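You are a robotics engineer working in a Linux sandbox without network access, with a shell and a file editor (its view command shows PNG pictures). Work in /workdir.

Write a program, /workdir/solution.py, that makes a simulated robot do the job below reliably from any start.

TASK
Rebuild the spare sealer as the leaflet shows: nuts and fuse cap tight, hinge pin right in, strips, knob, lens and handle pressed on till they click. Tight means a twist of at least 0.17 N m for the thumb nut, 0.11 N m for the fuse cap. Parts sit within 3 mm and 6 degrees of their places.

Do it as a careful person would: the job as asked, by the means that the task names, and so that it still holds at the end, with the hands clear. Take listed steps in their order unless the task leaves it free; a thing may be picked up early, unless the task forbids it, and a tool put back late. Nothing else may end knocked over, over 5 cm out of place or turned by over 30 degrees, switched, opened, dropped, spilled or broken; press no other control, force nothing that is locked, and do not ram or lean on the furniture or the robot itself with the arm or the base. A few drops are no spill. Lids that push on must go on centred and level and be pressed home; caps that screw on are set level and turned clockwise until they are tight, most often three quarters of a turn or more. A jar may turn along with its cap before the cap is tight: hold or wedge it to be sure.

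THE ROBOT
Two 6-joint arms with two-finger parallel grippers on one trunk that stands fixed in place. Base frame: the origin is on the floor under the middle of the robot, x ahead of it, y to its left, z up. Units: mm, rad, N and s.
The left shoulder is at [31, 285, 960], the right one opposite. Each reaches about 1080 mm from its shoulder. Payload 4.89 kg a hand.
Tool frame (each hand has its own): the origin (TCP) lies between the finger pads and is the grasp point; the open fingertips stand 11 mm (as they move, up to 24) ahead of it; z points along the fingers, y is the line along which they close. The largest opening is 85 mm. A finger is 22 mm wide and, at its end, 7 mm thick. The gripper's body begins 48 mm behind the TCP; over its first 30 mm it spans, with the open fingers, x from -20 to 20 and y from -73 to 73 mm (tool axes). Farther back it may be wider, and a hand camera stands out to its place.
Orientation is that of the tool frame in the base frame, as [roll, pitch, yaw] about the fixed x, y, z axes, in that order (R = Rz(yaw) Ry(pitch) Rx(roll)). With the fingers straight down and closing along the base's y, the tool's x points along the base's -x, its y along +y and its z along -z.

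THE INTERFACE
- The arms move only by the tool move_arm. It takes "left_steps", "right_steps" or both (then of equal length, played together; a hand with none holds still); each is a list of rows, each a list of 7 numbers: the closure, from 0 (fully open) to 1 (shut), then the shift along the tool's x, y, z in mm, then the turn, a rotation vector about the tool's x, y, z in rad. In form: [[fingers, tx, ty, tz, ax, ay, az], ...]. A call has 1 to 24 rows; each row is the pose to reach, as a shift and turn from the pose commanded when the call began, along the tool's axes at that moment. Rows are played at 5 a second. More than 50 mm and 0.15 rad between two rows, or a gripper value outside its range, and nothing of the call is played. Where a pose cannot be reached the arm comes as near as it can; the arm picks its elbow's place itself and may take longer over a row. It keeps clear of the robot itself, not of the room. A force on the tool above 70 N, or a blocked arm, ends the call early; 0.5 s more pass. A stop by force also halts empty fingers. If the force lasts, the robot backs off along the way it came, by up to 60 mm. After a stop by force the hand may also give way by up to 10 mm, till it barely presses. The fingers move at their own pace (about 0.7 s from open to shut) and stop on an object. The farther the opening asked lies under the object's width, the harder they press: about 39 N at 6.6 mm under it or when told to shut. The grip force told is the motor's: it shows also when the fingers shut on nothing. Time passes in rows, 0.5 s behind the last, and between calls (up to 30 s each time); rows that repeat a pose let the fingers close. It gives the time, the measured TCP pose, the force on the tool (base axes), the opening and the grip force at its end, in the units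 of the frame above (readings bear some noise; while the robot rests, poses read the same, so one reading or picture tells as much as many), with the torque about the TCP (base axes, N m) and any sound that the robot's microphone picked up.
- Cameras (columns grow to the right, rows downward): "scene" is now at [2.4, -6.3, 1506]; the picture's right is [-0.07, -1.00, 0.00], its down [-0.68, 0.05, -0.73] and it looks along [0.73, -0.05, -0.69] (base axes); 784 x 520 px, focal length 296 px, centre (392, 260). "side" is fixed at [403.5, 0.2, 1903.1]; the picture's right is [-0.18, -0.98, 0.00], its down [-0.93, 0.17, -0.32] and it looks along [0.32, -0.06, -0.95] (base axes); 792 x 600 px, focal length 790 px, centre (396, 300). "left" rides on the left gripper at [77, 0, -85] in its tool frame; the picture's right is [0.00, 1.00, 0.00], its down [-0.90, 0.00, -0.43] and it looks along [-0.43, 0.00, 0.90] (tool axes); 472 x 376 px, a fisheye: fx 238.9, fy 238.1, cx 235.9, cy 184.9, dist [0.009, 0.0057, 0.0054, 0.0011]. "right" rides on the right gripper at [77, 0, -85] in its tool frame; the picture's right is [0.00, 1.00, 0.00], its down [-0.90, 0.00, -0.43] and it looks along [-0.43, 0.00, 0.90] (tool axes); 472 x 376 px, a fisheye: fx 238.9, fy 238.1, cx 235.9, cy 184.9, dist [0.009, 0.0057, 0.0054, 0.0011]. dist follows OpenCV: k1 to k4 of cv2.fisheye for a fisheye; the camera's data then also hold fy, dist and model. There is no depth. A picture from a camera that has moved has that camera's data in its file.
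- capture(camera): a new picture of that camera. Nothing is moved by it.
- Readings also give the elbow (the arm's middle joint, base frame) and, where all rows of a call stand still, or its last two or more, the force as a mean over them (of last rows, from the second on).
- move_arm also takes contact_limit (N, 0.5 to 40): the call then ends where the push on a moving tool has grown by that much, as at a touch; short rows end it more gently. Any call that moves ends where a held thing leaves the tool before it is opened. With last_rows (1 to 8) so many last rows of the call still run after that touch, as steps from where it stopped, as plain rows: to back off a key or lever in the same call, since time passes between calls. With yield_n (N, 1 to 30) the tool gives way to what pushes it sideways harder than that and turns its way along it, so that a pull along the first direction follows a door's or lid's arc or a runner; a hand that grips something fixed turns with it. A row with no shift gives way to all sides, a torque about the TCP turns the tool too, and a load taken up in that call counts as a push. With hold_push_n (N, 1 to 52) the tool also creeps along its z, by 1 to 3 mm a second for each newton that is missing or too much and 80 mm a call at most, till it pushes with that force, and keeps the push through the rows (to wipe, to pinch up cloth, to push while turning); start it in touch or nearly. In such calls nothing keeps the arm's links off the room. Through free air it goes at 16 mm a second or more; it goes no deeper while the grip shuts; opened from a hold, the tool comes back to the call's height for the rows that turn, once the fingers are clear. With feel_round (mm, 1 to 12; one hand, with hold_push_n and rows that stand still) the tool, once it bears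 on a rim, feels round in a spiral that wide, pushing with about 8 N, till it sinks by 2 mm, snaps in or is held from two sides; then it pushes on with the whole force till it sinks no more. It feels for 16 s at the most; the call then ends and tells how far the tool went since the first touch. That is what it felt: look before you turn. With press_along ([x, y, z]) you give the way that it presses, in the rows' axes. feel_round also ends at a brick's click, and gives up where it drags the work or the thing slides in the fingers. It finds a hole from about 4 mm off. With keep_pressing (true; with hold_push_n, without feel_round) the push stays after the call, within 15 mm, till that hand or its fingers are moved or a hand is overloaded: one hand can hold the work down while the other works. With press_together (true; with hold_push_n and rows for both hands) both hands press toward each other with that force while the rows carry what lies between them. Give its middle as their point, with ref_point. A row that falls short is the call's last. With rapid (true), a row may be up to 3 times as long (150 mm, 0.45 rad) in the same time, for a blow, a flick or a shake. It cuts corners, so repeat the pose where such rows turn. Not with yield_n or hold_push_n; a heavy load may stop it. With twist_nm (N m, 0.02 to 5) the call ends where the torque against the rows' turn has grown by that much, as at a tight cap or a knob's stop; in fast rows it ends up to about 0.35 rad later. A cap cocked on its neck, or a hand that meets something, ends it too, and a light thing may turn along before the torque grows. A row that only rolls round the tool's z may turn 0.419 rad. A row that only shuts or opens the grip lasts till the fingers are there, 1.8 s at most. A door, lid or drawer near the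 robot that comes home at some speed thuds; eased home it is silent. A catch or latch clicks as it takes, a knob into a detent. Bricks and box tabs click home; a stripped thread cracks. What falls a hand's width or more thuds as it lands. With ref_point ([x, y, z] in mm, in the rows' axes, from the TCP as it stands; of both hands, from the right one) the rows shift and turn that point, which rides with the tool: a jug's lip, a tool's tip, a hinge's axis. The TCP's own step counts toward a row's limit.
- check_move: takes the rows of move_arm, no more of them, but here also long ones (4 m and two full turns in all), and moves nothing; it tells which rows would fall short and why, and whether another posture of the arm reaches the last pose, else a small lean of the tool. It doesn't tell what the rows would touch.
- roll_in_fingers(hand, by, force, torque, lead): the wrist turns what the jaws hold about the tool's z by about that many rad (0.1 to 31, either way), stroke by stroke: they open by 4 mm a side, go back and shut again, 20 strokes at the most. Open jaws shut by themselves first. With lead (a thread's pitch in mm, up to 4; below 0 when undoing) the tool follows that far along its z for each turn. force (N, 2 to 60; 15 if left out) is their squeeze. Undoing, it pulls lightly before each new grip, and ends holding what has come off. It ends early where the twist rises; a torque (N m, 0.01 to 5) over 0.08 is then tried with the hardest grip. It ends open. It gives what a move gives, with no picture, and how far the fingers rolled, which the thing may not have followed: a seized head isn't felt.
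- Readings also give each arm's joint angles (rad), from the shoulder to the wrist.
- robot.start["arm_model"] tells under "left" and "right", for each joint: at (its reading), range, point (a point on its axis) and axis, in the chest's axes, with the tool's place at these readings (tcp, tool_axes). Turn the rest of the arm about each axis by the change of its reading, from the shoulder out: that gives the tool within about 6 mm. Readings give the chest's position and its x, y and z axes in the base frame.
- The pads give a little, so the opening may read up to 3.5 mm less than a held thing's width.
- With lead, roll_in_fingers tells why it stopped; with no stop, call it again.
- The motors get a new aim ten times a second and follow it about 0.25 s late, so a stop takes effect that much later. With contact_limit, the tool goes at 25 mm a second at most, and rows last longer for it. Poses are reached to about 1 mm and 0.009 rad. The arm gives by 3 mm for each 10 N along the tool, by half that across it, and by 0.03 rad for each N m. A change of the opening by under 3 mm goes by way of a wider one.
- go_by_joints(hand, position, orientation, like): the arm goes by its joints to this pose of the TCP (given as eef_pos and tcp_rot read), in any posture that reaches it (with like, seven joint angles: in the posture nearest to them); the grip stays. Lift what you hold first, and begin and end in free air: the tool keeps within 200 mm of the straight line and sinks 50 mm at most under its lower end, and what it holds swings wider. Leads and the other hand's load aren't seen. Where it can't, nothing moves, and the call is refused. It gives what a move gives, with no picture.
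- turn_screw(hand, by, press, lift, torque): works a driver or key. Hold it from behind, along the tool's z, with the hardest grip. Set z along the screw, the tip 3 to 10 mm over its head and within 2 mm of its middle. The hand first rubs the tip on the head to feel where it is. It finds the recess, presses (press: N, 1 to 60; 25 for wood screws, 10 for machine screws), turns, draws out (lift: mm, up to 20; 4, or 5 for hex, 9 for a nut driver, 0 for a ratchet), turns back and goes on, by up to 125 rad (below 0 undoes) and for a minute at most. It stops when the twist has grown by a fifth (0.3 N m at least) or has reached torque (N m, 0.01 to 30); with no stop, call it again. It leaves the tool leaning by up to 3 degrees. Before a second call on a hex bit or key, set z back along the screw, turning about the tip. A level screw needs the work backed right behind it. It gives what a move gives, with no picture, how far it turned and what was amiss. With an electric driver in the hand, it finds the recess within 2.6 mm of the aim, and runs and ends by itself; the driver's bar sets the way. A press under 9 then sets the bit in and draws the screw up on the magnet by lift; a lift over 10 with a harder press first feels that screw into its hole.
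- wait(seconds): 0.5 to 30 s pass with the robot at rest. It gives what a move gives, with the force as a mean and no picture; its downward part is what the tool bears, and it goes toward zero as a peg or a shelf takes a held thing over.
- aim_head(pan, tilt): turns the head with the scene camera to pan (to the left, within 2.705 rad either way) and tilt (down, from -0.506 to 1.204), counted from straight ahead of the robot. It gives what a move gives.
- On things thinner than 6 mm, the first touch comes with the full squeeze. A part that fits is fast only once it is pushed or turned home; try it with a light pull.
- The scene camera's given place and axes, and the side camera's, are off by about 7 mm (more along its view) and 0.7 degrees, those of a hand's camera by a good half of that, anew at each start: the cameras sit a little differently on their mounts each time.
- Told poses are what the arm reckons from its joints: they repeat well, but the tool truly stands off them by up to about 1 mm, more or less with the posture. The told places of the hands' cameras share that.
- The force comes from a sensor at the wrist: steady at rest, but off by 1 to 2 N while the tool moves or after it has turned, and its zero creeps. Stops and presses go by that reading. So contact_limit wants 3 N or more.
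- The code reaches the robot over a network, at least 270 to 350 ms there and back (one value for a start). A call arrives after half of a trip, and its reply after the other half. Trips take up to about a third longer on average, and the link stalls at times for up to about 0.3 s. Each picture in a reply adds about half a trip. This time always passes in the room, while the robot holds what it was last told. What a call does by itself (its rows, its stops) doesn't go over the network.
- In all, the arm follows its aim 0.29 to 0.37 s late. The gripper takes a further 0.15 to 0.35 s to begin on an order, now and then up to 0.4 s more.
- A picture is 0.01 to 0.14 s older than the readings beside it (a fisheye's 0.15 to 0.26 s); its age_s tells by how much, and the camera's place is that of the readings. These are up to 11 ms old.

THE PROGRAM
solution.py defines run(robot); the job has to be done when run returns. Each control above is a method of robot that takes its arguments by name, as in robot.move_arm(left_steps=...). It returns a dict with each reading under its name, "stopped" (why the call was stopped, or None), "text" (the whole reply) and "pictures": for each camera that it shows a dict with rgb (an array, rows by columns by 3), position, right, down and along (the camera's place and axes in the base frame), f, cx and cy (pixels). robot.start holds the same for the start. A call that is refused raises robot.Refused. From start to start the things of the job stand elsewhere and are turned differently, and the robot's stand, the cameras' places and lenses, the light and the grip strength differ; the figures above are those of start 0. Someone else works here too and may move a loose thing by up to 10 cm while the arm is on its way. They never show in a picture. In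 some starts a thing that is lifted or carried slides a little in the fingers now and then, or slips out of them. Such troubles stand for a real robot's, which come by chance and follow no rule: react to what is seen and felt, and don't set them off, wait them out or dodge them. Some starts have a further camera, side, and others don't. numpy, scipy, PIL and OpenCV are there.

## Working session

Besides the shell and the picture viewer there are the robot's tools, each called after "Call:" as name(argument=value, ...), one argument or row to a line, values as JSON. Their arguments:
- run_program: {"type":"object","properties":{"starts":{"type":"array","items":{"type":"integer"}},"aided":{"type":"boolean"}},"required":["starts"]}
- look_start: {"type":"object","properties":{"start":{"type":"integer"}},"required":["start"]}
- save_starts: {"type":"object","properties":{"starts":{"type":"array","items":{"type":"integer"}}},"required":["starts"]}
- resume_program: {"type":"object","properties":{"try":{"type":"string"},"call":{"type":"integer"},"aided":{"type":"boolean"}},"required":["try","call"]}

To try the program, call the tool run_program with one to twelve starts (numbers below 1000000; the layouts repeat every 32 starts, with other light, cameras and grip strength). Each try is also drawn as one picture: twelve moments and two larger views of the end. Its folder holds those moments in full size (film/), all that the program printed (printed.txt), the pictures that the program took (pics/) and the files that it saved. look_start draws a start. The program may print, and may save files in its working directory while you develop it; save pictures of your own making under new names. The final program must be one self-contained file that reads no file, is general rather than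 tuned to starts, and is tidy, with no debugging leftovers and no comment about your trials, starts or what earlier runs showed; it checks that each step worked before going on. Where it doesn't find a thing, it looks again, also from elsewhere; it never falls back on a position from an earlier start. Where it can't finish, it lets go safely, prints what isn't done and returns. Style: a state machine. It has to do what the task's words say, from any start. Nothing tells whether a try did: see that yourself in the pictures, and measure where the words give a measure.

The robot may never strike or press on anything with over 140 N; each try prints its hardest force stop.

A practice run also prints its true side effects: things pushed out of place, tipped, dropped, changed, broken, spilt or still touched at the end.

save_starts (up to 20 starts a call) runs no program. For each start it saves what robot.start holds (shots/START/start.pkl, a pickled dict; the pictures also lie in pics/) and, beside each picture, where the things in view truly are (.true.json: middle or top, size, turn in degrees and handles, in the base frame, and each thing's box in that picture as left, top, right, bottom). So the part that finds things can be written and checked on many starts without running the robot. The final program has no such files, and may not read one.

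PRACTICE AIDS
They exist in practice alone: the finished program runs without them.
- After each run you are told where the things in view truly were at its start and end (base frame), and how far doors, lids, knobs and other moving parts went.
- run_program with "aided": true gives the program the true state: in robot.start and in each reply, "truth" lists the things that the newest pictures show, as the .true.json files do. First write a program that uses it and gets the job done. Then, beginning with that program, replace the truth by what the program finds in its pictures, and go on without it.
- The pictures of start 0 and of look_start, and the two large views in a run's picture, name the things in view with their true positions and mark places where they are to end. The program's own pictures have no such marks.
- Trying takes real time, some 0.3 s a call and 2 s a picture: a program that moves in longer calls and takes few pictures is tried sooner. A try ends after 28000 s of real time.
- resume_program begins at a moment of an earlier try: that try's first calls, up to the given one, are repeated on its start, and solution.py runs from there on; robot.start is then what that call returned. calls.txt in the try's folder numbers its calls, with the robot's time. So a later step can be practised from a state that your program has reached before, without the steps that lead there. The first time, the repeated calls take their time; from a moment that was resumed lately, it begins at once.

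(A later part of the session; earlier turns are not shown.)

```bash
cd /workdir && wc -l dev/*.py && ls runs | tail -20 && cat dev/sm.py dev/lg.py
```

```text
     6 dev/build.py
    79 dev/e_debug.py
    44 dev/e_survey.py
     9 dev/lg.py
    36 dev/lib.py
    35 dev/m2.py
    39 dev/m3.py
    86 dev/meas.py
    23 dev/ov.py
   200 dev/p1_shapes.py
   211 dev/p2_model.py
   315 dev/p3_vision.py
   344 dev/p4_plan.py
   158 dev/p5_hand.py
   131 dev/p6_bench.py
   354 dev/p7_job.py
     8 dev/rep.py
    16 dev/sheet.py
    23 dev/sm.py
    28 dev/sv.py
    90 dev/x.py
  2235 total
009_start21
009_start22
009_start24
009_start25
009_start26
009_start5
009_start7
009_start9
010_start7
011_start12
011_start5
011_start7
012_start0
012_start1
012_start11
012_start12
012_start2
012_start3
012_start4
012_start9
"""one line a leg"""
import sys,re,glob
for f in sorted(glob.glob(f'/workdir/runs/{sys.argv[1]}/log.txt')):
    print('--',f.split('/')[-2]); out=[]
    for l in open(f):
        l=re.sub(r' +',' ',l.strip()).replace('[ ','[').replace(' ]',']')
        num=lambda s:[float(x) for x in re.findall(r'-?\d+\.?\d*',s)]
        if l.startswith('== plan'): out.append(' '.join(l.split()[2:-2])[:30].replace('spare sealer ',''))
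        elif not out: continue
        elif l.startswith('PLAN'): n=num(l); out[-1]+=f" {l[5]}{n[0]:.0f} z{n[4]:.0f}@{n[5]:.0f}"+(' leg' if 'False' in l else '')
        elif l.startswith('HELD'):
            n=num(l)
            if max(map(abs,n))>0.9: out[-1]+=f' H({n[0]:.1f},{n[2]:.1f},{n[4]:.0f}d)'
        elif l.startswith('OVER'):
            t=f' o{num(l)[2]:.1f}'
            if not out[-1].endswith(t): out[-1]+=t
        elif l.startswith('#'):
            out[-1]+=' feel'*('feel_' in l)+' SLIP'*('left the tool' in l)+''.join(' '+x for x in re.findall(r"heard': '([^']*)",l))
        elif l.startswith('CHECK'): n=num(l); out[-1]+=f' C({n[0]:.1f},{n[1]:.1f},{n[2]:.1f}){n[6]:.2f}'
        elif l.startswith('== search'): out[-1]+=' search'
        elif re.match(r'[a-zN][a-z ]+:|Traceback|.*Error',l): out[-1]+=' !'+l.split(':',1)[-1][:45]
    pat=sys.argv[2] if len(sys.argv)>2 else ''
    print('\n'.join(o for o in out if re.search(pat,o)))
"""lg.py RUN FROM_REGEX N [SKIP_REGEX]"""
import sys,re,glob
run,pat,n=sys.argv[1:4]; skip=sys.argv[4] if len(sys.argv)>4 else r'aim miss|      match'
for f in sorted(glob.glob(f'/workdir/runs/{run}/log.txt')):
    L=open(f).read().split('\n'); i=next((i for i,l in enumerate(L) if re.search(pat,l)),None)
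    if i is None: continue
    k=int(n); L=[l for l in (L[i:] if k>0 else L[:i+1]) if not re.search(skip,l)]
    print('--',f.split('/')[-2])
    for l in (L[:k] if k>0 else L[k:]): print(re.sub(r' +',' ',re.sub(r"(, )?'[ (a-z]*hand\)': .*",'',l)).replace('the force on the tool changed by as much','TOUCH').replace('[ ','[').strip()[:170])
```

```bash
cd /workdir && cat dev/p1_shapes.py dev/p2_model.py
```

```text
from dataclasses import dataclass
from enum import Enum, auto
from functools import cached_property, lru_cache
from itertools import product

import cv2
import numpy as np

cv2.setNumThreads(1)

# --------------------------------------------------------------------------
# Poses: 4 x 4 matrices, mm and rad
# --------------------------------------------------------------------------
X, Y, Z = np.eye(3)
DEG = np.pi / 180


def turn(vector):
    return cv2.Rodrigues(np.asarray(vector, float))[0]


def turn_vector(R):
    return cv2.Rodrigues(np.ascontiguousarray(R, float))[0].ravel()


def pose(p=(0, 0, 0), R=None):
    T = np.eye(4)
    T[:3, 3] = p
    if R is not None:
        T[:3, :3] = R
    return T


def flat(x, y, z, yaw=0.0):
    return pose((x, y, z), turn(Z * yaw))


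def inverse(T):
    return pose(-T[:3, :3].T @ T[:3, 3], T[:3, :3].T)


def apply(T, points):
    return np.asarray(points) @ T[:3, :3].T + T[:3, 3]


def shifted(T, shift):
    return pose(T[:3, 3] + shift, T[:3, :3])


def about(point, vector):
    """The motion that turns by a rotation vector about a point."""
    R = turn(vector)
    return pose(point - R @ point, R)


def yaw_of(T):
    return np.arctan2(T[1, 0], T[0, 0])


def wrap(angle):
    return (angle + np.pi) % (2 * np.pi) - np.pi


def norm(v):
    return np.sqrt(np.einsum('...i,...i', v, v))


def unit(v):
    return v / np.maximum(norm(v), 1e-9)[..., None]


# --------------------------------------------------------------------------
# Shapes made of boxes and cylinders
# --------------------------------------------------------------------------
class Solid:
    """A box, or a cylinder along its own z. A solid of no colour only adds its outline."""

    def __init__(self, T, half, is_round, colour):
        self.T, self.half, self.is_round, self.colour = T, np.array(half, float), is_round, colour

    def edges(self):
        """Points on the sharp edges, and the edges' directions there."""
        points, ways = [], []
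        if self.is_round:
            a = np.linspace(0, 2 * np.pi, int(np.clip(3 * self.half[0], 12, 32)), endpoint=False)
            ring = np.c_[np.cos(a), np.sin(a), 0 * a]
            for z in {-self.half[2], self.half[2]}:
                points.append(ring * self.half[0] + Z * z)
                ways.append(np.cross(Z, ring))
        else:
            for i, way in enumerate(np.eye(3)):
                n = int(min(self.half[i] / 1.4, 8 + self.half[i] / 5))
                along = ((np.arange(n) + 1) / (n + 1) * 2 - 1)[:, None] * way
                for a, b in ((1, 1), (1, -1), (-1, 1), (-1, -1)):
                    points.append((along + np.roll((0, a, b), i)) * self.half)
                    ways.append(np.tile(way, (n, 1)))
        return apply(self.T, np.vstack(points)), np.vstack(ways) @ self.T[:3, :3].T

    def flanks(self, eye):
        """Points on the two lines that bound a cylinder as seen from the eye."""
        e = apply(inverse(self.T), eye)
        r, n = self.half[0], int(min(self.half[2] / 1.2, 14))
        spread = np.arccos(min(r / max(norm(e[:2]), 1e-6), 1))
        a = np.repeat(np.arctan2(e[1], e[0]) + np.array([-spread, spread]), n)
        z = np.tile(((np.arange(n) + 1) / (n + 1) * 2 - 1) * self.half[2], 2)
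        return apply(self.T, np.c_[r * np.cos(a), r * np.sin(a), z]), np.tile(self.T[:3, 2], (2 * n, 1))


def box(x, y, z, colour):
    """A box from three spans; a single number is a width about zero."""
    spans = np.array([(-s / 2, s / 2) if np.isscalar(s) else sorted(s) for s in (x, y, z)])
    return Solid(pose(spans.mean(1)), np.ptp(spans, axis=1) / 2, False, colour)


def rod(diameter, span, colour, at=(0, 0, 0), axis=Z):
    """A cylinder over a span along an axis through a point."""
    R = turn(np.cross(Z, axis) * np.pi / 2)
    return Solid(pose(np.array(at) + axis * np.mean(span), R),
                 (diameter / 2, diameter / 2, abs(span[1] - span[0]) / 2), True, colour)


def link(a, b, thickness, width):
    """A box between two joints in the y-z plane."""
    a, b = np.array([0, *a], float), np.array([0, *b], float)
    R = turn(X * np.arctan2(b[2] - a[2], b[1] - a[1]))
    return Solid(pose((a + b) / 2, R), np.array([width, norm(b - a) + 0.8 * thickness, thickness]) / 2, False, 'black')


class Shape:
    def __init__(self, *solids):
        self.solids = solids
        self.R = np.array([s.T[:3, :3] for s in solids])
        self.centre = np.array([s.T[:3, 3] for s in solids])
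        self.half = np.array([s.half for s in solids])
        self.is_round = np.array([s.is_round for s in solids])
        self.colours = np.array([s.colour or '' for s in solids])

    @cached_property
    def edges(self):
        return tuple(np.vstack(p) for p in zip(*(s.edges() for s in self.solids)))

    @cached_property
    def middle(self):
        return (self.edges[0].min(0) + self.edges[0].max(0)) / 2

    @cached_property
    def radius(self):
        return norm(self.edges[0] - self.middle).max()

    def moved(self, T):
        return [Solid(T @ s.T, s.half, s.is_round, s.colour) for s in self.solids]

    def local(self, points):
        return (np.atleast_2d(points) - self.centre[:, None]) @ self.R

    def distance(self, points):
        """How far the points lie outside the shape; below zero inside it."""
        q = np.abs(self.local(points))
        k = self.is_round
        q[k, :, 0], q[k, :, 1] = norm(q[k, :, :2]), 0
        q -= self.half[:, None]
        return (norm(np.maximum(q, 0)) + np.minimum(q.max(2), 0)).min(0)

    def cast(self, eyes, rays, grow=0.0):
        """For each solid and ray: the multiple of the ray at which it enters (inf: it misses)."""
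        o = self.local(eyes).astype(np.float32)
        d = np.atleast_2d(rays).astype(np.float32) @ self.R.astype(np.float32) + np.float32(1e-9)
        o, d = np.broadcast_arrays(o, d)
        half = np.maximum(self.half + grow, 0.01)[:, None].astype(np.float32)
        mid, span = -o / d, half / np.abs(d)
        k = self.is_round
        if k.any():
            dd = d[k, :, 0] ** 2 + d[k, :, 1] ** 2
            miss = (o[k, :, 0] * d[k, :, 1] - o[k, :, 1] * d[k, :, 0]) ** 2 / dd
            chord = (half[k, :, 0] ** 2 - miss) / dd
            mid[k, :, 0] = mid[k, :, 1] = -(o[k, :, 0] * d[k, :, 0] + o[k, :, 1] * d[k, :, 1]) / dd
            span[k, :, 0] = span[k, :, 1] = np.sign(chord) * np.sqrt(np.abs(chord))
        a, b = mid - span, mid + span
        enter = np.maximum(np.maximum(a[..., 0], a[..., 1]), a[..., 2])
        leave = np.minimum(np.minimum(b[..., 0], b[..., 1]), b[..., 2])
        return np.where((enter <= leave) & (enter > 0), enter, np.inf)

    def paint(self, eyes, rays):
        """The colour that each ray meets ('' for none), and at which multiple of the ray."""
        hits = self.cast(eyes, rays)
        hits[self.colours == ''] = np.inf
        return np.where(np.isfinite(hits.min(0)), self.colours[hits.argmin(0)], ''), hits.min(0)

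    def outline(self, eye):
        """The edge points that the eye sees, and the edges' directions."""
        pieces = [self.edges] + [s.flanks(eye) for s in self.solids if s.is_round and s.colour]
        points, ways = (np.vstack(p) for p in zip(*pieces))
        seen = self.cast(eye, points - eye, -0.15).min(0) > 1 - 0.3 / norm(points - eye)
        return points[seen], ways[seen]


def lattice(xs, ys, z):
    """The points of a level grid, indexed by x and then y."""
    x, y = np.meshgrid(xs, ys, indexing='ij')
    return np.stack([x, y, np.full(x.shape, z)], axis=-1).astype(np.float32)
# --------------------------------------------------------------------------
# The bench. Its frame has the origin on the table under the middle of the
# sealer, x towards the leaflet, y to the left and z up.
# --------------------------------------------------------------------------
BENCH_HEIGHT = 740.0                       # a first guess; it is measured by touch
BENCH_X, BENCH_Y = (-270, 300), (-600, 580)
DECK = 50.0
LINE = 30.0                                # x of the sealing line
STUDS = (135.0, -105.0)
HINGE = np.array([LINE, -160.0, DECK + 40])


def on_deck(height):
    return DECK, DECK + height


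def ring(outer, bore, span, colour, at=(0, 0, 0)):
    return [rod(outer, span, colour, at), rod(bore, (span[1], span[1]), None, at)]


def sealer_fittings():
    solids = ring(23.7, 16.6, on_deck(11.5), 'black', (LINE, 176, 0))
    solids += ring(19.6, 10.2, on_deck(23.6), 'black', (-38, 0, 0))
    solids += [rod(9.6, on_deck(8), 'white', (-38, -65, 0))]
    solids += [rod(5.3, on_deck(35.7), 'brass', (LINE, y, 0)) for y in STUDS]
    solids += [rod(4.3, on_deck(8.4), 'white', (x, y, 0)) for x in (9, 51) for y in (75, -45)]
    solids += [box((14, 46), (-175.5, -144.5), on_deck(22), 'blue')]
    for s in (1, -1):
        solids += [box((19, 41), (15 + s * 101, 15 + s * 104.3), on_deck(5), 'black'),
                   box((-35 + s * 16.6, -35 + s * 19.4), (74.6, 125.4), on_deck(8), 'black'),
                   box((-54.4, -15.6), (100 + s * 22.6, 100 + s * 25.4), on_deck(8), 'black'),
                   box((LINE + s * 15.8, LINE + s * 21.8), (-181, -139.7), on_deck(55.5), 'blue'),
                   box((14, 46), (-160 + s * 15.5, -160 + s * 18.4), on_deck(35.5 - s * 7.5), 'blue')]
        solids += [rod(8.7, (s * x, s * x), None, HINGE, X) for x in (15.8, 21.8)]
        solids += [box((LINE + t * 7.6, LINE + t * 11), (15 + s * 89, 15 + s * 104.3), on_deck(5), 'black')
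                   for t in (1, -1)]
    return solids


def racks():
    solids = [box((-233.3, -113.3), 380, (0, 6), 'wood'),
              box((-232.3, -194.3), (145, 165), (6, 36), 'wood'),
              box((-232.3, -194.3), (-180, -160), (6, 16), 'wood'),
              box((-202.5, -174.5), (-281, -231), (0, 14), 'wood'),
              box((-202.5, -174.5), (-318, -281), (0, 4), 'wood')]
    solids += [box((-168, -113.3), (y - 5, y + 5), (6, 18), 'wood') for y in (65, -65)]
    for x in (-194.3, -162.3):
        solids += [box((x - 3, x + 3), (-340, -318), (0, 12), 'wood')]
        solids += [box((x - 3, x + 3), (y - 3, y + 3), (0, 19), 'wood') for y in (-337, -321)]
    return solids


BODY = box((-62, 65.3), (-188.5, 193.4), (0, DECK - 0.8), 'blue')
FEET = [box(160, (y - 12, y + 12), (0, 4), 'white') for y in (150, -150)]
SEALER = Shape(BODY, *sealer_fittings())
FIXTURES = Shape(*SEALER.solids, *FEET, *racks())
LANDMARKS = Shape(*SEALER.solids, racks()[0])
TALL = Shape(BODY, box((8, 52), (-181, -140), on_deck(55), 'blue'))
LEAFLET = Shape(*Shape(box((0, 4), 420, (0, 302), 'white')).moved(pose(R=turn(Y * 24.5 * DEG))))
LEAFLET_STAND = Shape(*LEAFLET.solids, *LEAFLET.moved(flat(254, 0, 0, np.pi)), box((0, 254), 420, (0, 3), 'white'))


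# --------------------------------------------------------------------------
# The parts. A part's frame has its origin under its middle; it goes into its
# place along its own -z.
# --------------------------------------------------------------------------
ROUND = 36


@dataclass(frozen=True)
class Grip:
    """Two opposite faces for the pads: how far apart, and their spans along and up the part."""
    width: float
    along: tuple
    up: tuple
    floor: float = -9.0                    # the fingers stay above this
    yaw: float = 0.0                       # 0: the fingers close along the part's y


@dataclass(frozen=True, eq=False)
class Kind:
    name: str
    shape: Shape
    turns: int                             # like positions in one turn about its z
    grips: tuple
    reversible: bool = False               # alike when upside down


def disc(name, solids, diameter, height, reversible=False):
    return Kind(name, Shape(*solids), ROUND, (Grip(diameter, (0, 0), (0, height)),), reversible)


def holes(diameter, z, places):
    return [rod(diameter, (z, z), None, (x, y, 0)) for x, y in places]


BAR = Kind('insulating bar', Shape(box(200, 14, (0, 14), 'brown')), 2, (Grip(14, (-100, 100), (0, 14)),), True)
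BUSH = disc('ceramic bush', ring(18, 6, (0, 14), 'white'), 18, 14, True)
ELEMENT = Kind('heating element',
               Shape(box(222, 5, (0, 1), 'white'), *ring(18, 6.4, (0, 6), 'orange', (120, 0, 0)),
                     *ring(18, 6.4, (0, 6), 'orange', (-120, 0, 0))),
               2, (Grip(5, (-90, 90), (0, 1)),))
NUT = Kind('thumb nut', Shape(*ring(24.7, 5.6, (4, 13), 'brass'), rod(13, (0, 4), 'brass')),
           ROUND, (Grip(25, (0, 0), (4, 13)),))
COVER = Kind('glass cloth cover',
             Shape(box(170, 60, (0, 1), 'white'), box(170, 22, (1, 17), 'wood'),
                   *holes(5.9, 1, product((60, -60), (21, -21)))),
             2, (Grip(22, (-85, 85), (1, 17), floor=3),))
STRIP = Kind('clamp strip',
             Shape(box(160, 14, (0, 7.5), 'black'), box(60, 5, (7.5, 27), 'black'),
                   *holes(5.3, 7.5, ((60, 0), (-60, 0)))),
             2, (Grip(5, (-30, 30), (7.5, 27), floor=9.5),))
BUFFER = disc('rubber buffer', [rod(16, (0, 42), 'orange')], 16, 42, True)
FUSE = disc('cartridge fuse', [rod(10, (9.2, 28.8), 'white'), rod(10, (0, 9.2), 'metal'), rod(10, (28.8, 38), 'metal')],
            10, 38, True)
TIMER = Kind('timer module',
             Shape(box(32, 44, (0, 25.4), 'white'), box((-21, -16), 27.6, (14, 24.6), 'red'),
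                   rod(4.7, (25.4, 35), 'white')),
             1, (Grip(44, (-16, 16), (0, 26)),))
LENS = disc('lens', [rod(18, (0, 13), 'red')], 18, 12)
CAP = disc('fuse cap', [rod(27, (0, 26.2), 'grey'), rod(24.6, (26.2, 28), 'grey')], 28, 27)
KNOB = disc('timer knob', [rod(22.4, (0, 15.5), 'black'), rod(19.8, (15.5, 17.5), 'black'),
                           rod(12.2, (17.5, 18), 'white')], 23, 17)
ARM = Kind('spare sealer arm',
           Shape(box((-183.5, 153.5), 30, (24, 42), 'blue'), box((153.5, 183.5), 30, (4, 42), 'blue'),
                 box((-86, 73), 12, (0, 24), 'wood'),
                 *[rod(5.7, (42, 52), 'white', (x, 0, 0)) for x in (-164, -114)],
                 *[rod(8.4, (y, y), None, (168.5, 0, 22), Y) for y in (15, -15)]),
           1, (Grip(30, (-45, 65), (24, 42)),))
PIN = Kind('hinge pin', Shape(rod(7.6, (0, 48), 'metal'), rod(16, (48, 61), 'metal')),
           ROUND, (Grip(16, (0, 0), (48, 61)),))
HANDLE = Kind('handle', Shape(box(82.6, 38.7, (0, 21), 'black')), 2, (Grip(40, (-41, 41), (0, 21)),))


# --------------------------------------------------------------------------
# The leaflet's steps
# --------------------------------------------------------------------------
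class Fix(Enum):
    REST = auto()
    CLICK = auto()
    SCREW = auto()
    PUSH = auto()


@dataclass(frozen=True, eq=False)
class Step:
    kind: Kind
    seat: np.ndarray                       # the part's pose when it is in place
    entry: float                           # it meets its counterpart this far from there
    fix: Fix = Fix.REST
    base: Kind = None                      # the part that it goes on, if that is not the sealer itself
    short: float = 0.0                     # it is let go this far from its place
    torque: float = 0.0
    pitch: float = 0.0
    thread: float = 0.0                    # the length that is screwed in


def on_line(y, height, x=LINE):
    return flat(x, y, DECK + height, -np.pi / 2)


STEPS = (Step(BAR, on_line(15, 0), 5),
         *(Step(BUSH, on_line(y, 0), 35.5) for y in STUDS),
         Step(ELEMENT, on_line(15, 14), 21.5, short=6),
         *(Step(NUT, on_line(y, 20), 15.5, Fix.SCREW, torque=0.17, pitch=1.0, thread=6.1) for y in STUDS),
         Step(COVER, on_line(15, 0), 15),
         *(Step(STRIP, on_line(15, 1, x), 7.4, Fix.CLICK) for x in (51, 9)),
         Step(BUFFER, on_line(176, 0), 11.5),
         Step(FUSE, flat(-38, 0, DECK), 23.6),
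         Step(TIMER, flat(-35, 100, DECK), 8),
         Step(LENS, flat(-38, -65, DECK), 8, Fix.CLICK),
         Step(CAP, flat(-38, 0, DECK + 14), 24, Fix.SCREW, torque=0.11, pitch=1.5, thread=4.8),
         Step(KNOB, flat(-35, 100, DECK + 26), 9, Fix.CLICK, TIMER),
         Step(ARM, on_line(8.5, 18), 33.5),
         Step(PIN, pose(HINGE + X * 26.2, turn(-Y * np.pi / 2)), 48, Fix.PUSH, short=8),
         Step(HANDLE, on_line(147.5, 60), 10, Fix.CLICK, ARM))


# --------------------------------------------------------------------------
# The gripper, in the tool frame
# --------------------------------------------------------------------------
OPENING = 85.0
PAD = (22.0, 38.0)
DOWN = np.diag([-1.0, 1.0, -1.0])
CAMERA = pose((76.8, 0, -84.35), np.array([[0, -0.902735, -0.430197], [1, 0, 0], [0, -0.430197, 0.902735]]))


def finger_angle(gap):
    return np.arcsin((gap / 2 - 4.9) / 57.15)


def tip_ahead(gap):
    """How far the fingertips stand ahead of the TCP."""
    return 24 - 57.15 * (1 - np.cos(finger_angle(gap)))


def gripper(gap):
    g, t = gap / 2, tip_ahead(gap)
    crank = 0.6 - finger_angle(gap)
    elbow = (30.6 + 31.7 * np.cos(crank), -88 + 31.7 * np.sin(crank))
    finger = Shape(box(PAD[0], (g, g + 7.5), (t - PAD[1], t), 'black'),
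                   box(PAD[0], (g + 7, g + 13.5), (t - 42, t - 6), 'black'),
                   link((g + 8, t - 46), (g + 26, t - 51), 15, 28),
                   link((g + 26, t - 52), elbow, 13, 24),
                   link((g + 8, t - 47), (13, -82), 13, 39),
                   link((30.6, -88), elbow, 15, 30))
    return Shape(*finger.solids, *finger.moved(flat(0, 0, 0, np.pi)),
                 box(26, 44, (-82, -48), 'black'), box(60, 84, (-110, -76), 'black'),
                 rod(84, (-200, -98), 'black'), rod(110, (-300, -190), 'black'),
                 box((60, 102), 46, (-120, -79), 'black'), box((30, 80), 36, (-130, -105), 'black'),
                 box((-57, -29), 38, (-127, -78), 'black'))
```

```bash
cd /workdir && cat dev/p3_vision.py dev/p6_bench.py
```

```text
# --------------------------------------------------------------------------
# Pictures
# --------------------------------------------------------------------------
# Hues as multiples of the table's colour, which takes out light and colour cast.
HUES = (('table', (1.00, 1.00, 1.00)), ('blue', (0.86, 1.03, 1.11)), ('neutral', (1.13, 0.99, 0.88)),
        ('neutral', (1.19, 0.99, 0.82)), ('wood', (1.39, 0.97, 0.64)), ('brown', (1.48, 0.86, 0.66)),
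        ('brass', (1.50, 1.09, 0.41)), ('brass', (1.25, 1.20, 0.55)), ('orange', (1.69, 0.89, 0.42)),
        ('red', (1.90, 0.58, 0.52)))
SHADES = {'black': (-1.0, 0.9), 'grey': (0.3, 1.9), 'white': (0.42, 9.0)}


def ramp(value, low, high):
    return np.clip((value - low) / (high - low), 0, 1)


def sample(image, uv):
    """An image's values at a two-dimensional array of pixel places."""
    return cv2.remap(image, uv.astype(np.float32), None, cv2.INTER_LINEAR).astype(np.float32)


@lru_cache(maxsize=4)
def pixel_rays(lens, rows, columns):
    """The ray of every second pixel, in the camera's frame."""
    fx, fy, cx, cy, dist = lens
    u, v = np.meshgrid(np.arange(0, columns, 2), np.arange(0, rows, 2))
    q = np.stack([(u - cx) / fx, (v - cy) / fy], axis=-1)
    angle = np.arctan(norm(q))
    for _ in range(8 if dist else 0):
        angle = norm(q) / np.polyval(dist, angle ** 2)
    return np.dstack([unit(q) * np.sin(angle)[..., None], np.cos(angle)]).astype(np.float32)


def camera_pose(picture):
    axes = np.c_[picture['right'], picture['down'], picture['along']]
    return pose(picture['position'], turn(turn_vector(axes @ DOWN)) @ DOWN)


class View:
    """A picture with its camera's pose C in the bench frame."""

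    def __init__(self, picture, C, in_front=None, tint=None):
        dist = (*picture['dist'][::-1], 1.0) if 'dist' in picture else ()
        self.lens = (picture['f'], picture.get('fy', picture['f']), picture['cx'], picture['cy'], dist)
        self.told, self.C = camera_pose(picture), C
        self.tool = None                   # the pose of the hand that bears the camera
        self.rgb = cv2.GaussianBlur(np.asarray(picture['rgb'], np.uint8), (0, 0), 0.6)
        self.rays = pixel_rays(self.lens, *self.rgb.shape[:2])
        self.clear = np.full(self.rgb.shape[:2], 255, np.uint8)
        self.keep(self.rays[..., 2] > np.cos(1.03))
        if in_front:
            self.blank(in_front, np.eye(4))
        clear = self.clear[::2, ::2] > 127
        self.table = self.table_colour(self.rays[clear][::7], self.rgb[::2, ::2][clear][::7], tint)
        self.tint = np.log(self.table[2] / self.table[0])
        self.likeness = self.classify()

    def keep(self, pixels):
        mask = cv2.resize(pixels * np.uint8(255), self.rgb.shape[1::-1])
        self.clear = np.minimum(self.clear, cv2.erode(mask, np.ones((3, 3)), borderValue=0))

    def blank(self, shape, C):
        """Disregard the pixels that a shape covers; C is the camera's pose in the shape's frame."""
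        hits = shape.cast(C[:3, 3], self.rays.reshape(-1, 3) @ C[:3, :3].T, 0.4).min(0)
        self.keep(np.isinf(hits).reshape(self.rays.shape[:2]))

    def table_colour(self, rays, pixels, tint):
        """The commonest bluish colour where the bare table should be; tint is how blue it was before."""
        rays = rays @ self.C[:3, :3].T
        x, y, _ = (self.C[:3, 3] + rays * (self.C[2, 3] / np.maximum(-rays[:, 2:], 1e-6))).T
        bare = (np.abs(x) < -BENCH_X[0]) & (np.abs(y) < BENCH_Y[1])
        bare &= np.isinf(Shape(BODY).cast(self.C[:3, 3], rays, 5)[0])
        pixels = pixels[bare if bare.sum() > 150 else slice(None)] + 1.0
        blueness = np.log(pixels[:, 2] / pixels[:, 0])
        trials = np.percentile(blueness, np.arange(40, 96, 2), method='nearest')
        if tint is not None:
            trials = blueness[[np.abs(blueness - tint).argmin()]]
        alike = np.abs(blueness - trials[:, None]) < 0.06
        return np.median(pixels[alike[alike.sum(1).argmax()]], axis=0).astype(np.float32)

    def classify(self):
        """For each colour of the models, an image of how well the pixels fit it (0 to 255)."""
        codes, index = np.unique((self.rgb.reshape(-1, 3) // 3) @ [1 << 16, 1 << 8, 1], return_inverse=True)
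        rgb = (np.c_[codes >> 16, codes >> 8 & 255, codes & 255] * 3 + 1).astype(np.float32)
        c, trust = rgb / self.table, np.where(rgb < 248, 1, 0.05).astype(np.float32)
        level = c.mean(1)
        misses = []
        for _, hue in HUES:
            hue = np.float32(hue)
            shade = (c * trust) @ hue / (trust @ hue ** 2)
            miss = shade[:, None] * hue - c
            misses.append(norm(np.where(rgb < 248, miss, np.minimum(miss, 0.25 * miss))) / (0.06 * level + 0.02))
        misses = np.square(misses)
        odds = np.exp((misses.min(0) - misses) / 2)
        dark = ramp(level, 0.42, 0.3)
        fits = {}
        for (name, _), share in zip(HUES, odds / odds.sum(0)):
            fits[name] = fits.get(name, 0) + share
        neutral = np.maximum(fits.pop('neutral'), dark * ramp(c[:, 0] / level, 1.45, 1.25))
        for name, (low, high) in SHADES.items():
            fits[name] = neutral * ramp(level, low - 0.08, low + 0.08) * ramp(level, high + 0.1, high - 0.1)
        fits['brown'] = np.maximum(fits['brown'], 0.9 * ramp(level, 0.52, 0.42) * ramp(c[:, 0] / c[:, 2], 1.25, 1.45))
        glare = ramp(c[:, 1], 1.1, 1.2) * ramp(c[:, 0] / c[:, 1:].max(1), 1.02, 1.08)
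        fits['white'] = np.maximum(fits['white'], glare * ramp(c[:, 2], 0.75, 0.95))
        fits['brass'] = np.maximum(fits['brass'], 0.55 * glare)
        fits['metal'] = np.maximum(fits['white'], 0.7 * fits['grey'])
        for name in ('table', 'blue'):
            fits[name] = fits[name] * (1 - dark) * (1 - glare)
        return {name: (fit * 255).astype(np.uint8)[index].reshape(self.rgb.shape[:2]) for name, fit in fits.items()}

    def project(self, points, C=None):
        fx, fy, cx, cy, dist = self.lens
        q = apply(inverse(self.C if C is None else C).astype(points.dtype), points)
        r = np.maximum(norm(q[..., :2]), 1e-6)
        angle = np.minimum(np.arctan2(r, q[..., 2]), 1.5)
        scale = (angle * np.polyval(dist, angle ** 2) if dist else np.tan(angle)) / r
        return np.stack([q[..., 0] * scale * fx + cx, q[..., 1] * scale * fy + cy], axis=-1)

    def shows(self, points, screens=None):
        """Which of these points are in the picture and not hidden."""
        shown = sample(self.clear, self.project(points)[None])[0] > 127
        if screens is not None and shown.any():
            rays = points[shown] - self.C[:3, 3]
            shown[shown] = screens.cast(self.C[:3, 3], rays).min(0) > 1 - 4 / norm(rays)
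        return shown


# --------------------------------------------------------------------------
# Fitting shapes to the edges in pictures
# --------------------------------------------------------------------------
COARSE = (9, 6, 4, 3, 2, 2)                # how far edges are sought in each round, in pixels
FINE = (4, 3, 2, 2)
FARTHEST = 450


class Trace:
    """The edges of a shape as found in one view; C is the camera's pose in the shape's frame."""

    def __init__(self, shape, view, C, reach, screens, farthest):
        self.view = view
        eye = C[:3, 3]
        points, ways = shape.outline(eye)
        shown = view.shows(apply(view.C @ inverse(C), points), screens) & (norm(points - eye) < farthest)
        self.share = shown.mean() if shown.sum() > 5 else 0.0
        if not self.share:
            return
        self.points = points = points[shown]
        side = unit(np.cross(ways[shown], points - eye))
        inner, outer = (shape.paint(eye, points + s * side - eye)[0] for s in (-0.4, 0.4))
        swap = (inner == '') | (np.isin(inner, ('blue', 'metal')) & (outer != ''))
        side[swap] *= -1
        self.border = inner != outer
        colours = np.where(swap, outer, inner)

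        uv = view.project(points, C)
        along = unit(view.project(points + 0.2 * ways[shown], C) - uv)
        normal = along[:, ::-1] * [1, -1]
        self.normal = normal * np.sign(np.sum(normal * (view.project(points + 0.2 * side, C) - uv), 1))[:, None]
        steps = np.arange(-reach - 2.5, reach + 2.6, 0.5)
        lines = uv[:, None] + steps[:, None] * self.normal[:, None]
        own = np.zeros(lines.shape[:2])
        for colour in set(colours) - {''}:
            own[colours == colour] = sample(view.likeness[colour], lines[colours == colour]) / 255
        own = (own[:, :-2] + own[:, 1:-1] + own[:, 2:]) / 3
        inside, outside = own[:, :-8], own[:, 8:]

        tone = np.sqrt(sum(sample(view.rgb, lines + k * along[:, None]) for k in (-1, 0, 1)) / (3 * view.table))
        change = tone[:, 2:] - tone[:, :-2]
        slope = norm(3 * change - 2 * change.mean(2, keepdims=True))[:, 3:-3]
        before, here, after = slope[:, :-2], slope[:, 1:-1], slope[:, 2:]
        steps = steps[5:-5]
        agrees = np.where(self.border[:, None], 0.15 + inside * (1 - outside), 0.4 * (reach <= 3))
        worth = ((here >= after) & (here > before)) * ramp(here, 0.012, 0.06) * agrees
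        j = (worth * np.sqrt(here) * np.exp(-np.square(steps / reach))).argmax(1)
        i = np.arange(len(j))
        bend = np.minimum(before - 2 * here + after, -1e-9)[i, j]
        offset = steps[j] + np.clip(0.25 * (before - after)[i, j] / bend, -0.5, 0.5)
        self.found, self.weight = uv + offset[:, None] * self.normal, worth[i, j]

        near = np.abs(steps) <= 0.5
        sharp = ramp(np.abs(offset), 1.8, 0.9) * ramp(here[i, j], 0.015, 0.04)
        support = inside[:, near].max(1) * (0.15 + 0.85 * sharp) * (1 - 0.7 * outside[:, near].min(1))
        self.support = support[self.border]

    def misses(self, C):
        return np.sum((self.view.project(self.points, C) - self.found) * self.normal, 1)


def adjust(shape, views, cameras, sigma, reaches, screens=None, farthest=FARTHEST):
    """Find the unknowns x, of spread sigma, for which cameras(x) see the shape where its edges are.

    Gives x, how well the pictures support the outline (0 to 1) and how many full views of it they hold.
    """
    sigma = np.asarray(sigma, float)
    x = np.zeros(len(sigma))
    support = seen = 0.0
    for reach in reaches:
        traces = [Trace(shape, v, C, reach, screens, farthest) for v, C in zip(views, cameras(x * sigma))]
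        used = [t for t in traces if t.share]
        if not used:
            return x * sigma, 0.0, 0.0

        def misses(at):
            return np.concatenate([t.misses(C) for t, C in zip(traces, cameras(at * sigma)) if t.share])

        miss = misses(x)
        slopes = [(misses(x + 0.01 * e) - miss) / 0.01 if s else 0 * miss for e, s in zip(np.eye(len(x)), sigma)]
        swell = 0.4 * np.concatenate([t.border for t in used])       # blur swells or shrinks all outlines alike
        J = np.column_stack(slopes + [swell])
        weight = np.concatenate([t.weight for t in used])
        step = np.zeros(J.shape[1])
        for scale in (1.0, 0.6, 0.4, 0.3, 0.3, 0.3):
            w = weight / (1 + np.square((miss + J @ step) / (scale * reach)))
            step = -np.linalg.solve(J.T @ (J * w[:, None]) + np.eye(len(step)), J.T @ (w * miss) + np.r_[x, 0])
        x = x + step[:-1]
        supports = np.concatenate([t.support for t in used])
        support, seen = supports.sum() / max(len(supports), 8), sum(t.share for t in used)
    return x * sigma, support, seen


@dataclass
class Match:
    T: np.ndarray
    support: float
    seen: float


def nudged(T, centre, x, axes=np.eye(3)):
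    """A pose shifted by x[:3] and turned about a point by x[3:], both along the given axes."""
    return shifted(about(centre, axes @ x[3:]) @ T, axes @ x[:3])


def match(shape, T, views, sigma, reaches, screens=None, centre=None, axes=np.eye(3), farthest=FARTHEST):
    """Fit the pose of a shape that is near T."""
    centre = apply(T, shape.middle) if centre is None else centre

    def cameras(x):
        back = inverse(nudged(T, centre, x, axes))
        return [back @ view.C for view in views]

    x, support, seen = adjust(shape, views, cameras, sigma, reaches, screens, farthest)
    return Match(nudged(T, centre, x, axes), support, seen)


# --------------------------------------------------------------------------
# Searching
# --------------------------------------------------------------------------
class Atlas:
    """Maps from above, one for each colour and height, merged from several views."""

    def __init__(self, views, x_span, y_span, cell, screens=None, farthest=FARTHEST):
        self.views, self.cell, self.screens, self.farthest = views, cell, screens, farthest
        self.xs, self.ys = np.arange(*x_span, cell), np.arange(*y_span, cell)
        self.levels = {}

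    def level(self, z):
        if z not in self.levels:
            grid = lattice(self.xs, self.ys, z)
            total = np.full(grid.shape[:2], 1e-9, np.float32)
            sums = {colour: np.zeros_like(total) for colour in self.views[0].likeness}
            for view in self.views:
                eye = view.C[:3, 3].astype(np.float32)
                spread = np.sqrt(max(self.farthest ** 2 - (eye[2] - z) ** 2, 0))
                window = tuple(slice(*np.searchsorted(axis, [e - spread, e + spread]))
                               for axis, e in zip((self.xs, self.ys), eye))
                rays = grid[window] - eye
                if not rays.size:
                    continue
                uv = view.project(grid[window])
                weight = sample(view.clear, uv) * (norm(rays) < self.farthest) * np.square(rays[..., 2] / norm(rays))
                if self.screens is not None:
                    weight *= eye[0] + rays[..., 0] * eye[2] / (eye[2] - z) > BENCH_X[0]
                    weight[weight > 0] *= self.screens.cast(eye, rays[weight > 0], 1.0).min(0) > 1
                total[window] += weight
                for colour, image in view.likeness.items():
                    sums[colour][window] += weight * sample(image, uv)
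            self.levels[z] = {colour: (s / total).astype(np.uint8) for colour, s in sums.items()}
        return self.levels[z]

    def layer(self, colour, z):
        return self.level(8 * int(z // 8) + 4)[colour].astype(np.float32) / 255

    def score(self, shape):
        """How well a shape that stands over the origin would fit at each cell."""
        n = int(shape.radius / self.cell) + 4
        span = np.arange(-n, n + 1) * self.cell
        colours, depth = shape.paint(lattice(span, span, 500).reshape(-1, 3), -Z)
        colours, height = colours.reshape(2 * n + 1, -1), 500 - depth.reshape(2 * n + 1, -1)
        covered = (colours != '').astype(np.uint8)
        patches = [(c, colours == c) for c in set(shape.colours) - {''} if np.sum(colours == c) > 0.07 * covered.sum()]
        total = 0
        for colour, patch in patches:
            rim = cv2.dilate(patch.astype(np.uint8), np.ones((7, 7))) > cv2.dilate(covered, np.ones((3, 3)))
            kernel = patch / patch.sum() - 0.8 * rim / max(rim.sum(), 1)
            layer = self.layer(colour, np.median(height[patch]) - 1)
            fit = cv2.filter2D(layer ** 2, -1, kernel, borderType=cv2.BORDER_CONSTANT)
            total = total + np.sqrt(patch.sum()) * np.log(np.maximum(fit, 0) + 0.02)
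        return np.exp(total / sum(np.sqrt(patch.sum()) for _, patch in patches))

    def propose(self, shape, stances, count, allowed=True):
        """The likeliest poses of a shape; each is one of the stances, with its middle over an allowed cell."""
        peaks = []
        for T in stances:
            T = shifted(T, -apply(T, shape.middle) * (1, 1, 0))
            score = self.score(Shape(*shape.moved(T))) * allowed
            for _ in range(max(3, count // len(stances))):
                i, j = np.unravel_index(score.argmax(), score.shape)
                peaks.append((score[i, j], shifted(T, (self.xs[i], self.ys[j], 0))))
                score[max(i - 8, 0):i + 9, max(j - 8, 0):j + 9] = -1
        peaks.sort(key=lambda peak: -peak[0])
        chosen = []
        for score, T in peaks:
            rivals = sum(norm(apply(T - other, shape.middle)[:2]) < 12 + shape.radius / 3 for other in chosen)
            if score > max(0.06, 0.3 * peaks[0][0]) and rivals < 2 and len(chosen) < count:
                chosen.append(T)
        return chosen
# --------------------------------------------------------------------------
# What lies where
# --------------------------------------------------------------------------
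SEARCH_ORDER = (COVER, HANDLE, TIMER, BAR, ELEMENT, STRIP, ARM, LENS, NUT, BUFFER, BUSH, CAP, KNOB, PIN, FUSE)
RAISED = {BAR: (12,), ELEMENT: (8, 18), ARM: (10,), PIN: (10,)}    # heights of the racks for long parts
LEAST_SUPPORT = {ARM: 0.36, CAP: 0.38, NUT: 0.4, BAR: 0.4, BUFFER: 0.42, PIN: 0.44, FUSE: 0.47, TIMER: 0.5,
                 COVER: 0.5, KNOB: 0.5, LENS: 0.5, ELEMENT: 0.5, HANDLE: 0.55, STRIP: 0.55, BUSH: 0.55}


def upright_stances(kind):
    """The ways in which a part is laid out."""
    lying = pose((0, 0, 4), turn(Y * 85 * DEG)) if kind is PIN else np.eye(4)
    sweep = 2 * np.pi / (1 if kind is PIN else kind.turns)
    yaws = np.linspace(0, sweep, int(sweep * (kind.shape.radius / 12 + 2.5)) + 1, endpoint=False)
    return [flat(0, 0, z, yaw) @ lying for yaw in yaws for z in (0, *RAISED.get(kind, ()))]


def levelled(kind, T):
    """A long part's pose, rolled so that the faces for the pads stand upright."""
    if kind not in RAISED:
        return T
    axis = T[:3, 2 if kind is PIN else 0]
    return about(apply(T, kind.shape.middle), -axis * np.arctan(T[2, 1] / np.cross(axis, T[:3, 1])[2])) @ T


@dataclass(eq=False)
class Part:
    kind: Kind
    T: np.ndarray = None                   # None while its place is not known
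    fitted: bool = False

    @property
    def centre(self):
        return apply(self.T, self.kind.shape.middle)

    @property
    def solids(self):
        return [s for s in self.kind.shape.moved(self.T) if s.colour]


class Bench:
    def __init__(self, leaflet):
        self.leaflet = leaflet
        self.parts = [Part(step.kind) for step in STEPS]
        self.clutter = np.full((len(MAP_X), len(MAP_Y)), 650, np.int16)

    def fixed(self):
        return [*FIXTURES.solids, *LEAFLET_STAND.moved(self.leaflet)]

    def loose(self, without=None):
        return [s for part in self.parts if part is not without and part.T is not None for s in part.solids]

    def heights(self, without=None):
        return np.maximum(relief(self.fixed() + self.loose(without)), self.clutter)

    def terrain(self, without=None):
        return Terrain(self.heights(without))

    def airspace(self, without=None):
        """The terrain for passing over; it leaves room for small parts wherever they may have got to."""
        return Terrain(np.maximum(self.heights(without), 330))

    def screens(self, place, radius, without=None):
        """The things that may hide what lies within a radius of a place."""
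        solids = [s for s in self.fixed() + self.loose(without) if s.colour and s is not BODY]
        return Shape(BODY, *(s for s in solids if Shape(s).distance(place)[0] < radius + 50))

    def fit_leaflet(self, views):
        L = self.leaflet
        found = match(LEAFLET, L, views, (20, 20, 0, 0, 0.02, 0.1), (14, *COARSE), TALL, L[:3, 3], L[:3, :3], 700)
        if found.support > 0.3:
            self.leaflet = found.T

    def fit(self, part, T, views):
        """Fit a part that lies near T to the views that show it best."""
        shape = part.kind.shape
        centre, probes = apply(T, shape.middle), apply(T, shape.edges[0][::5])
        screens = self.screens(centre, shape.radius, part)
        views = sorted(views, key=lambda v: norm(v.C[:3, 3] - centre) - 500 * v.shows(probes, screens).mean())[:5]
        leans = part.kind in RAISED
        sigma = (5, 5, 8 * leans, 0.05 * leans, 0.1 * leans, 0.1)
        found = match(shape, T, views, sigma, COARSE, screens, axes=turn(Z * yaw_of(T)))
        found.T = levelled(part.kind, found.T)
        return found

    def confirm(self, part, view):
        """A part's pose from one close view, or None if it is not where it was."""
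        shape = part.kind.shape
        found = match(shape, part.T, [view], (2, 2, 0, 0, 0, 0.03), COARSE, self.screens(part.centre, shape.radius, part))
        return found.T if found.support > 0.6 * LEAST_SUPPORT[part.kind] else None

    def seek(self, part, atlas, stances):
        """Look for a part; it gets its pose if it is found."""
        part.T = None
        shape, others = part.kind.shape, self.loose()
        taken = widened(relief(others + FEET + LEAFLET_STAND.moved(self.leaflet)), 3).ravel()
        allowed = taken[cells(lattice(atlas.xs, atlas.ys, 0))] == 0
        trials = atlas.propose(shape, stances, 10 if shape.radius < 40 else 4, allowed)
        if part.kind in (ARM, TIMER, PIN):
            trials += [about(apply(T, shape.middle), Z * np.pi) @ T for T in trials[:3]]
        solid, core = Shape(*SEALER.solids, *others), skin(shape, 6)
        fits = [self.fit(part, T, atlas.views) for T in trials]
        fits = [m for m in fits if m.seen > 0.8 and solid.distance(apply(m.T, core)).min() > -3]
        self.fits = fits
        best = max(fits, key=lambda m: m.support, default=None)
        if best and best.support > LEAST_SUPPORT[part.kind]:
            part.T = best.T

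    def atlas(self, views, x_span=BENCH_X, y_span=BENCH_Y):
        stand = Shape(*(Solid(s.T, s.half + 2.5, False, s.colour) for s in LEAFLET_STAND.moved(self.leaflet)))
        for view in views:
            view.blank(stand, view.C)
        return Atlas(views, x_span, y_span, 2, TALL)

    def survey(self, views):
        """Find all parts that are not yet fitted, and whatever else lies on the table."""
        atlas = self.atlas(views)
        todo = sorted((p for p in self.parts if not p.fitted), key=lambda p: SEARCH_ORDER.index(p.kind))
        for part in todo:
            part.T = None
        for part in todo:
            self.seek(part, atlas, upright_stances(part.kind))
        covered = np.ones(self.clutter.shape, np.uint8)
        table = cv2.resize(atlas.layer('table', 0), None, fx=2, fy=2)
        i, j = BENCH_X[0] - MAP_X[0], BENCH_Y[0] - MAP_Y[0]
        covered[i:i + table.shape[0], j:j + table.shape[1]] = table < 0.25
        covered[:i] = 0
        covered[widened(relief(self.fixed() + self.loose()), 9) > 0] = 0
        self.clutter = cv2.morphologyEx(covered, cv2.MORPH_OPEN, np.ones((9, 9))) * np.int16(550)
        self.clutter[i:, np.abs(MAP_Y) > 640] = 1100
        self.clutter[np.ix_(MAP_X > 90, np.abs(MAP_Y) > 660)] = 2900
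```

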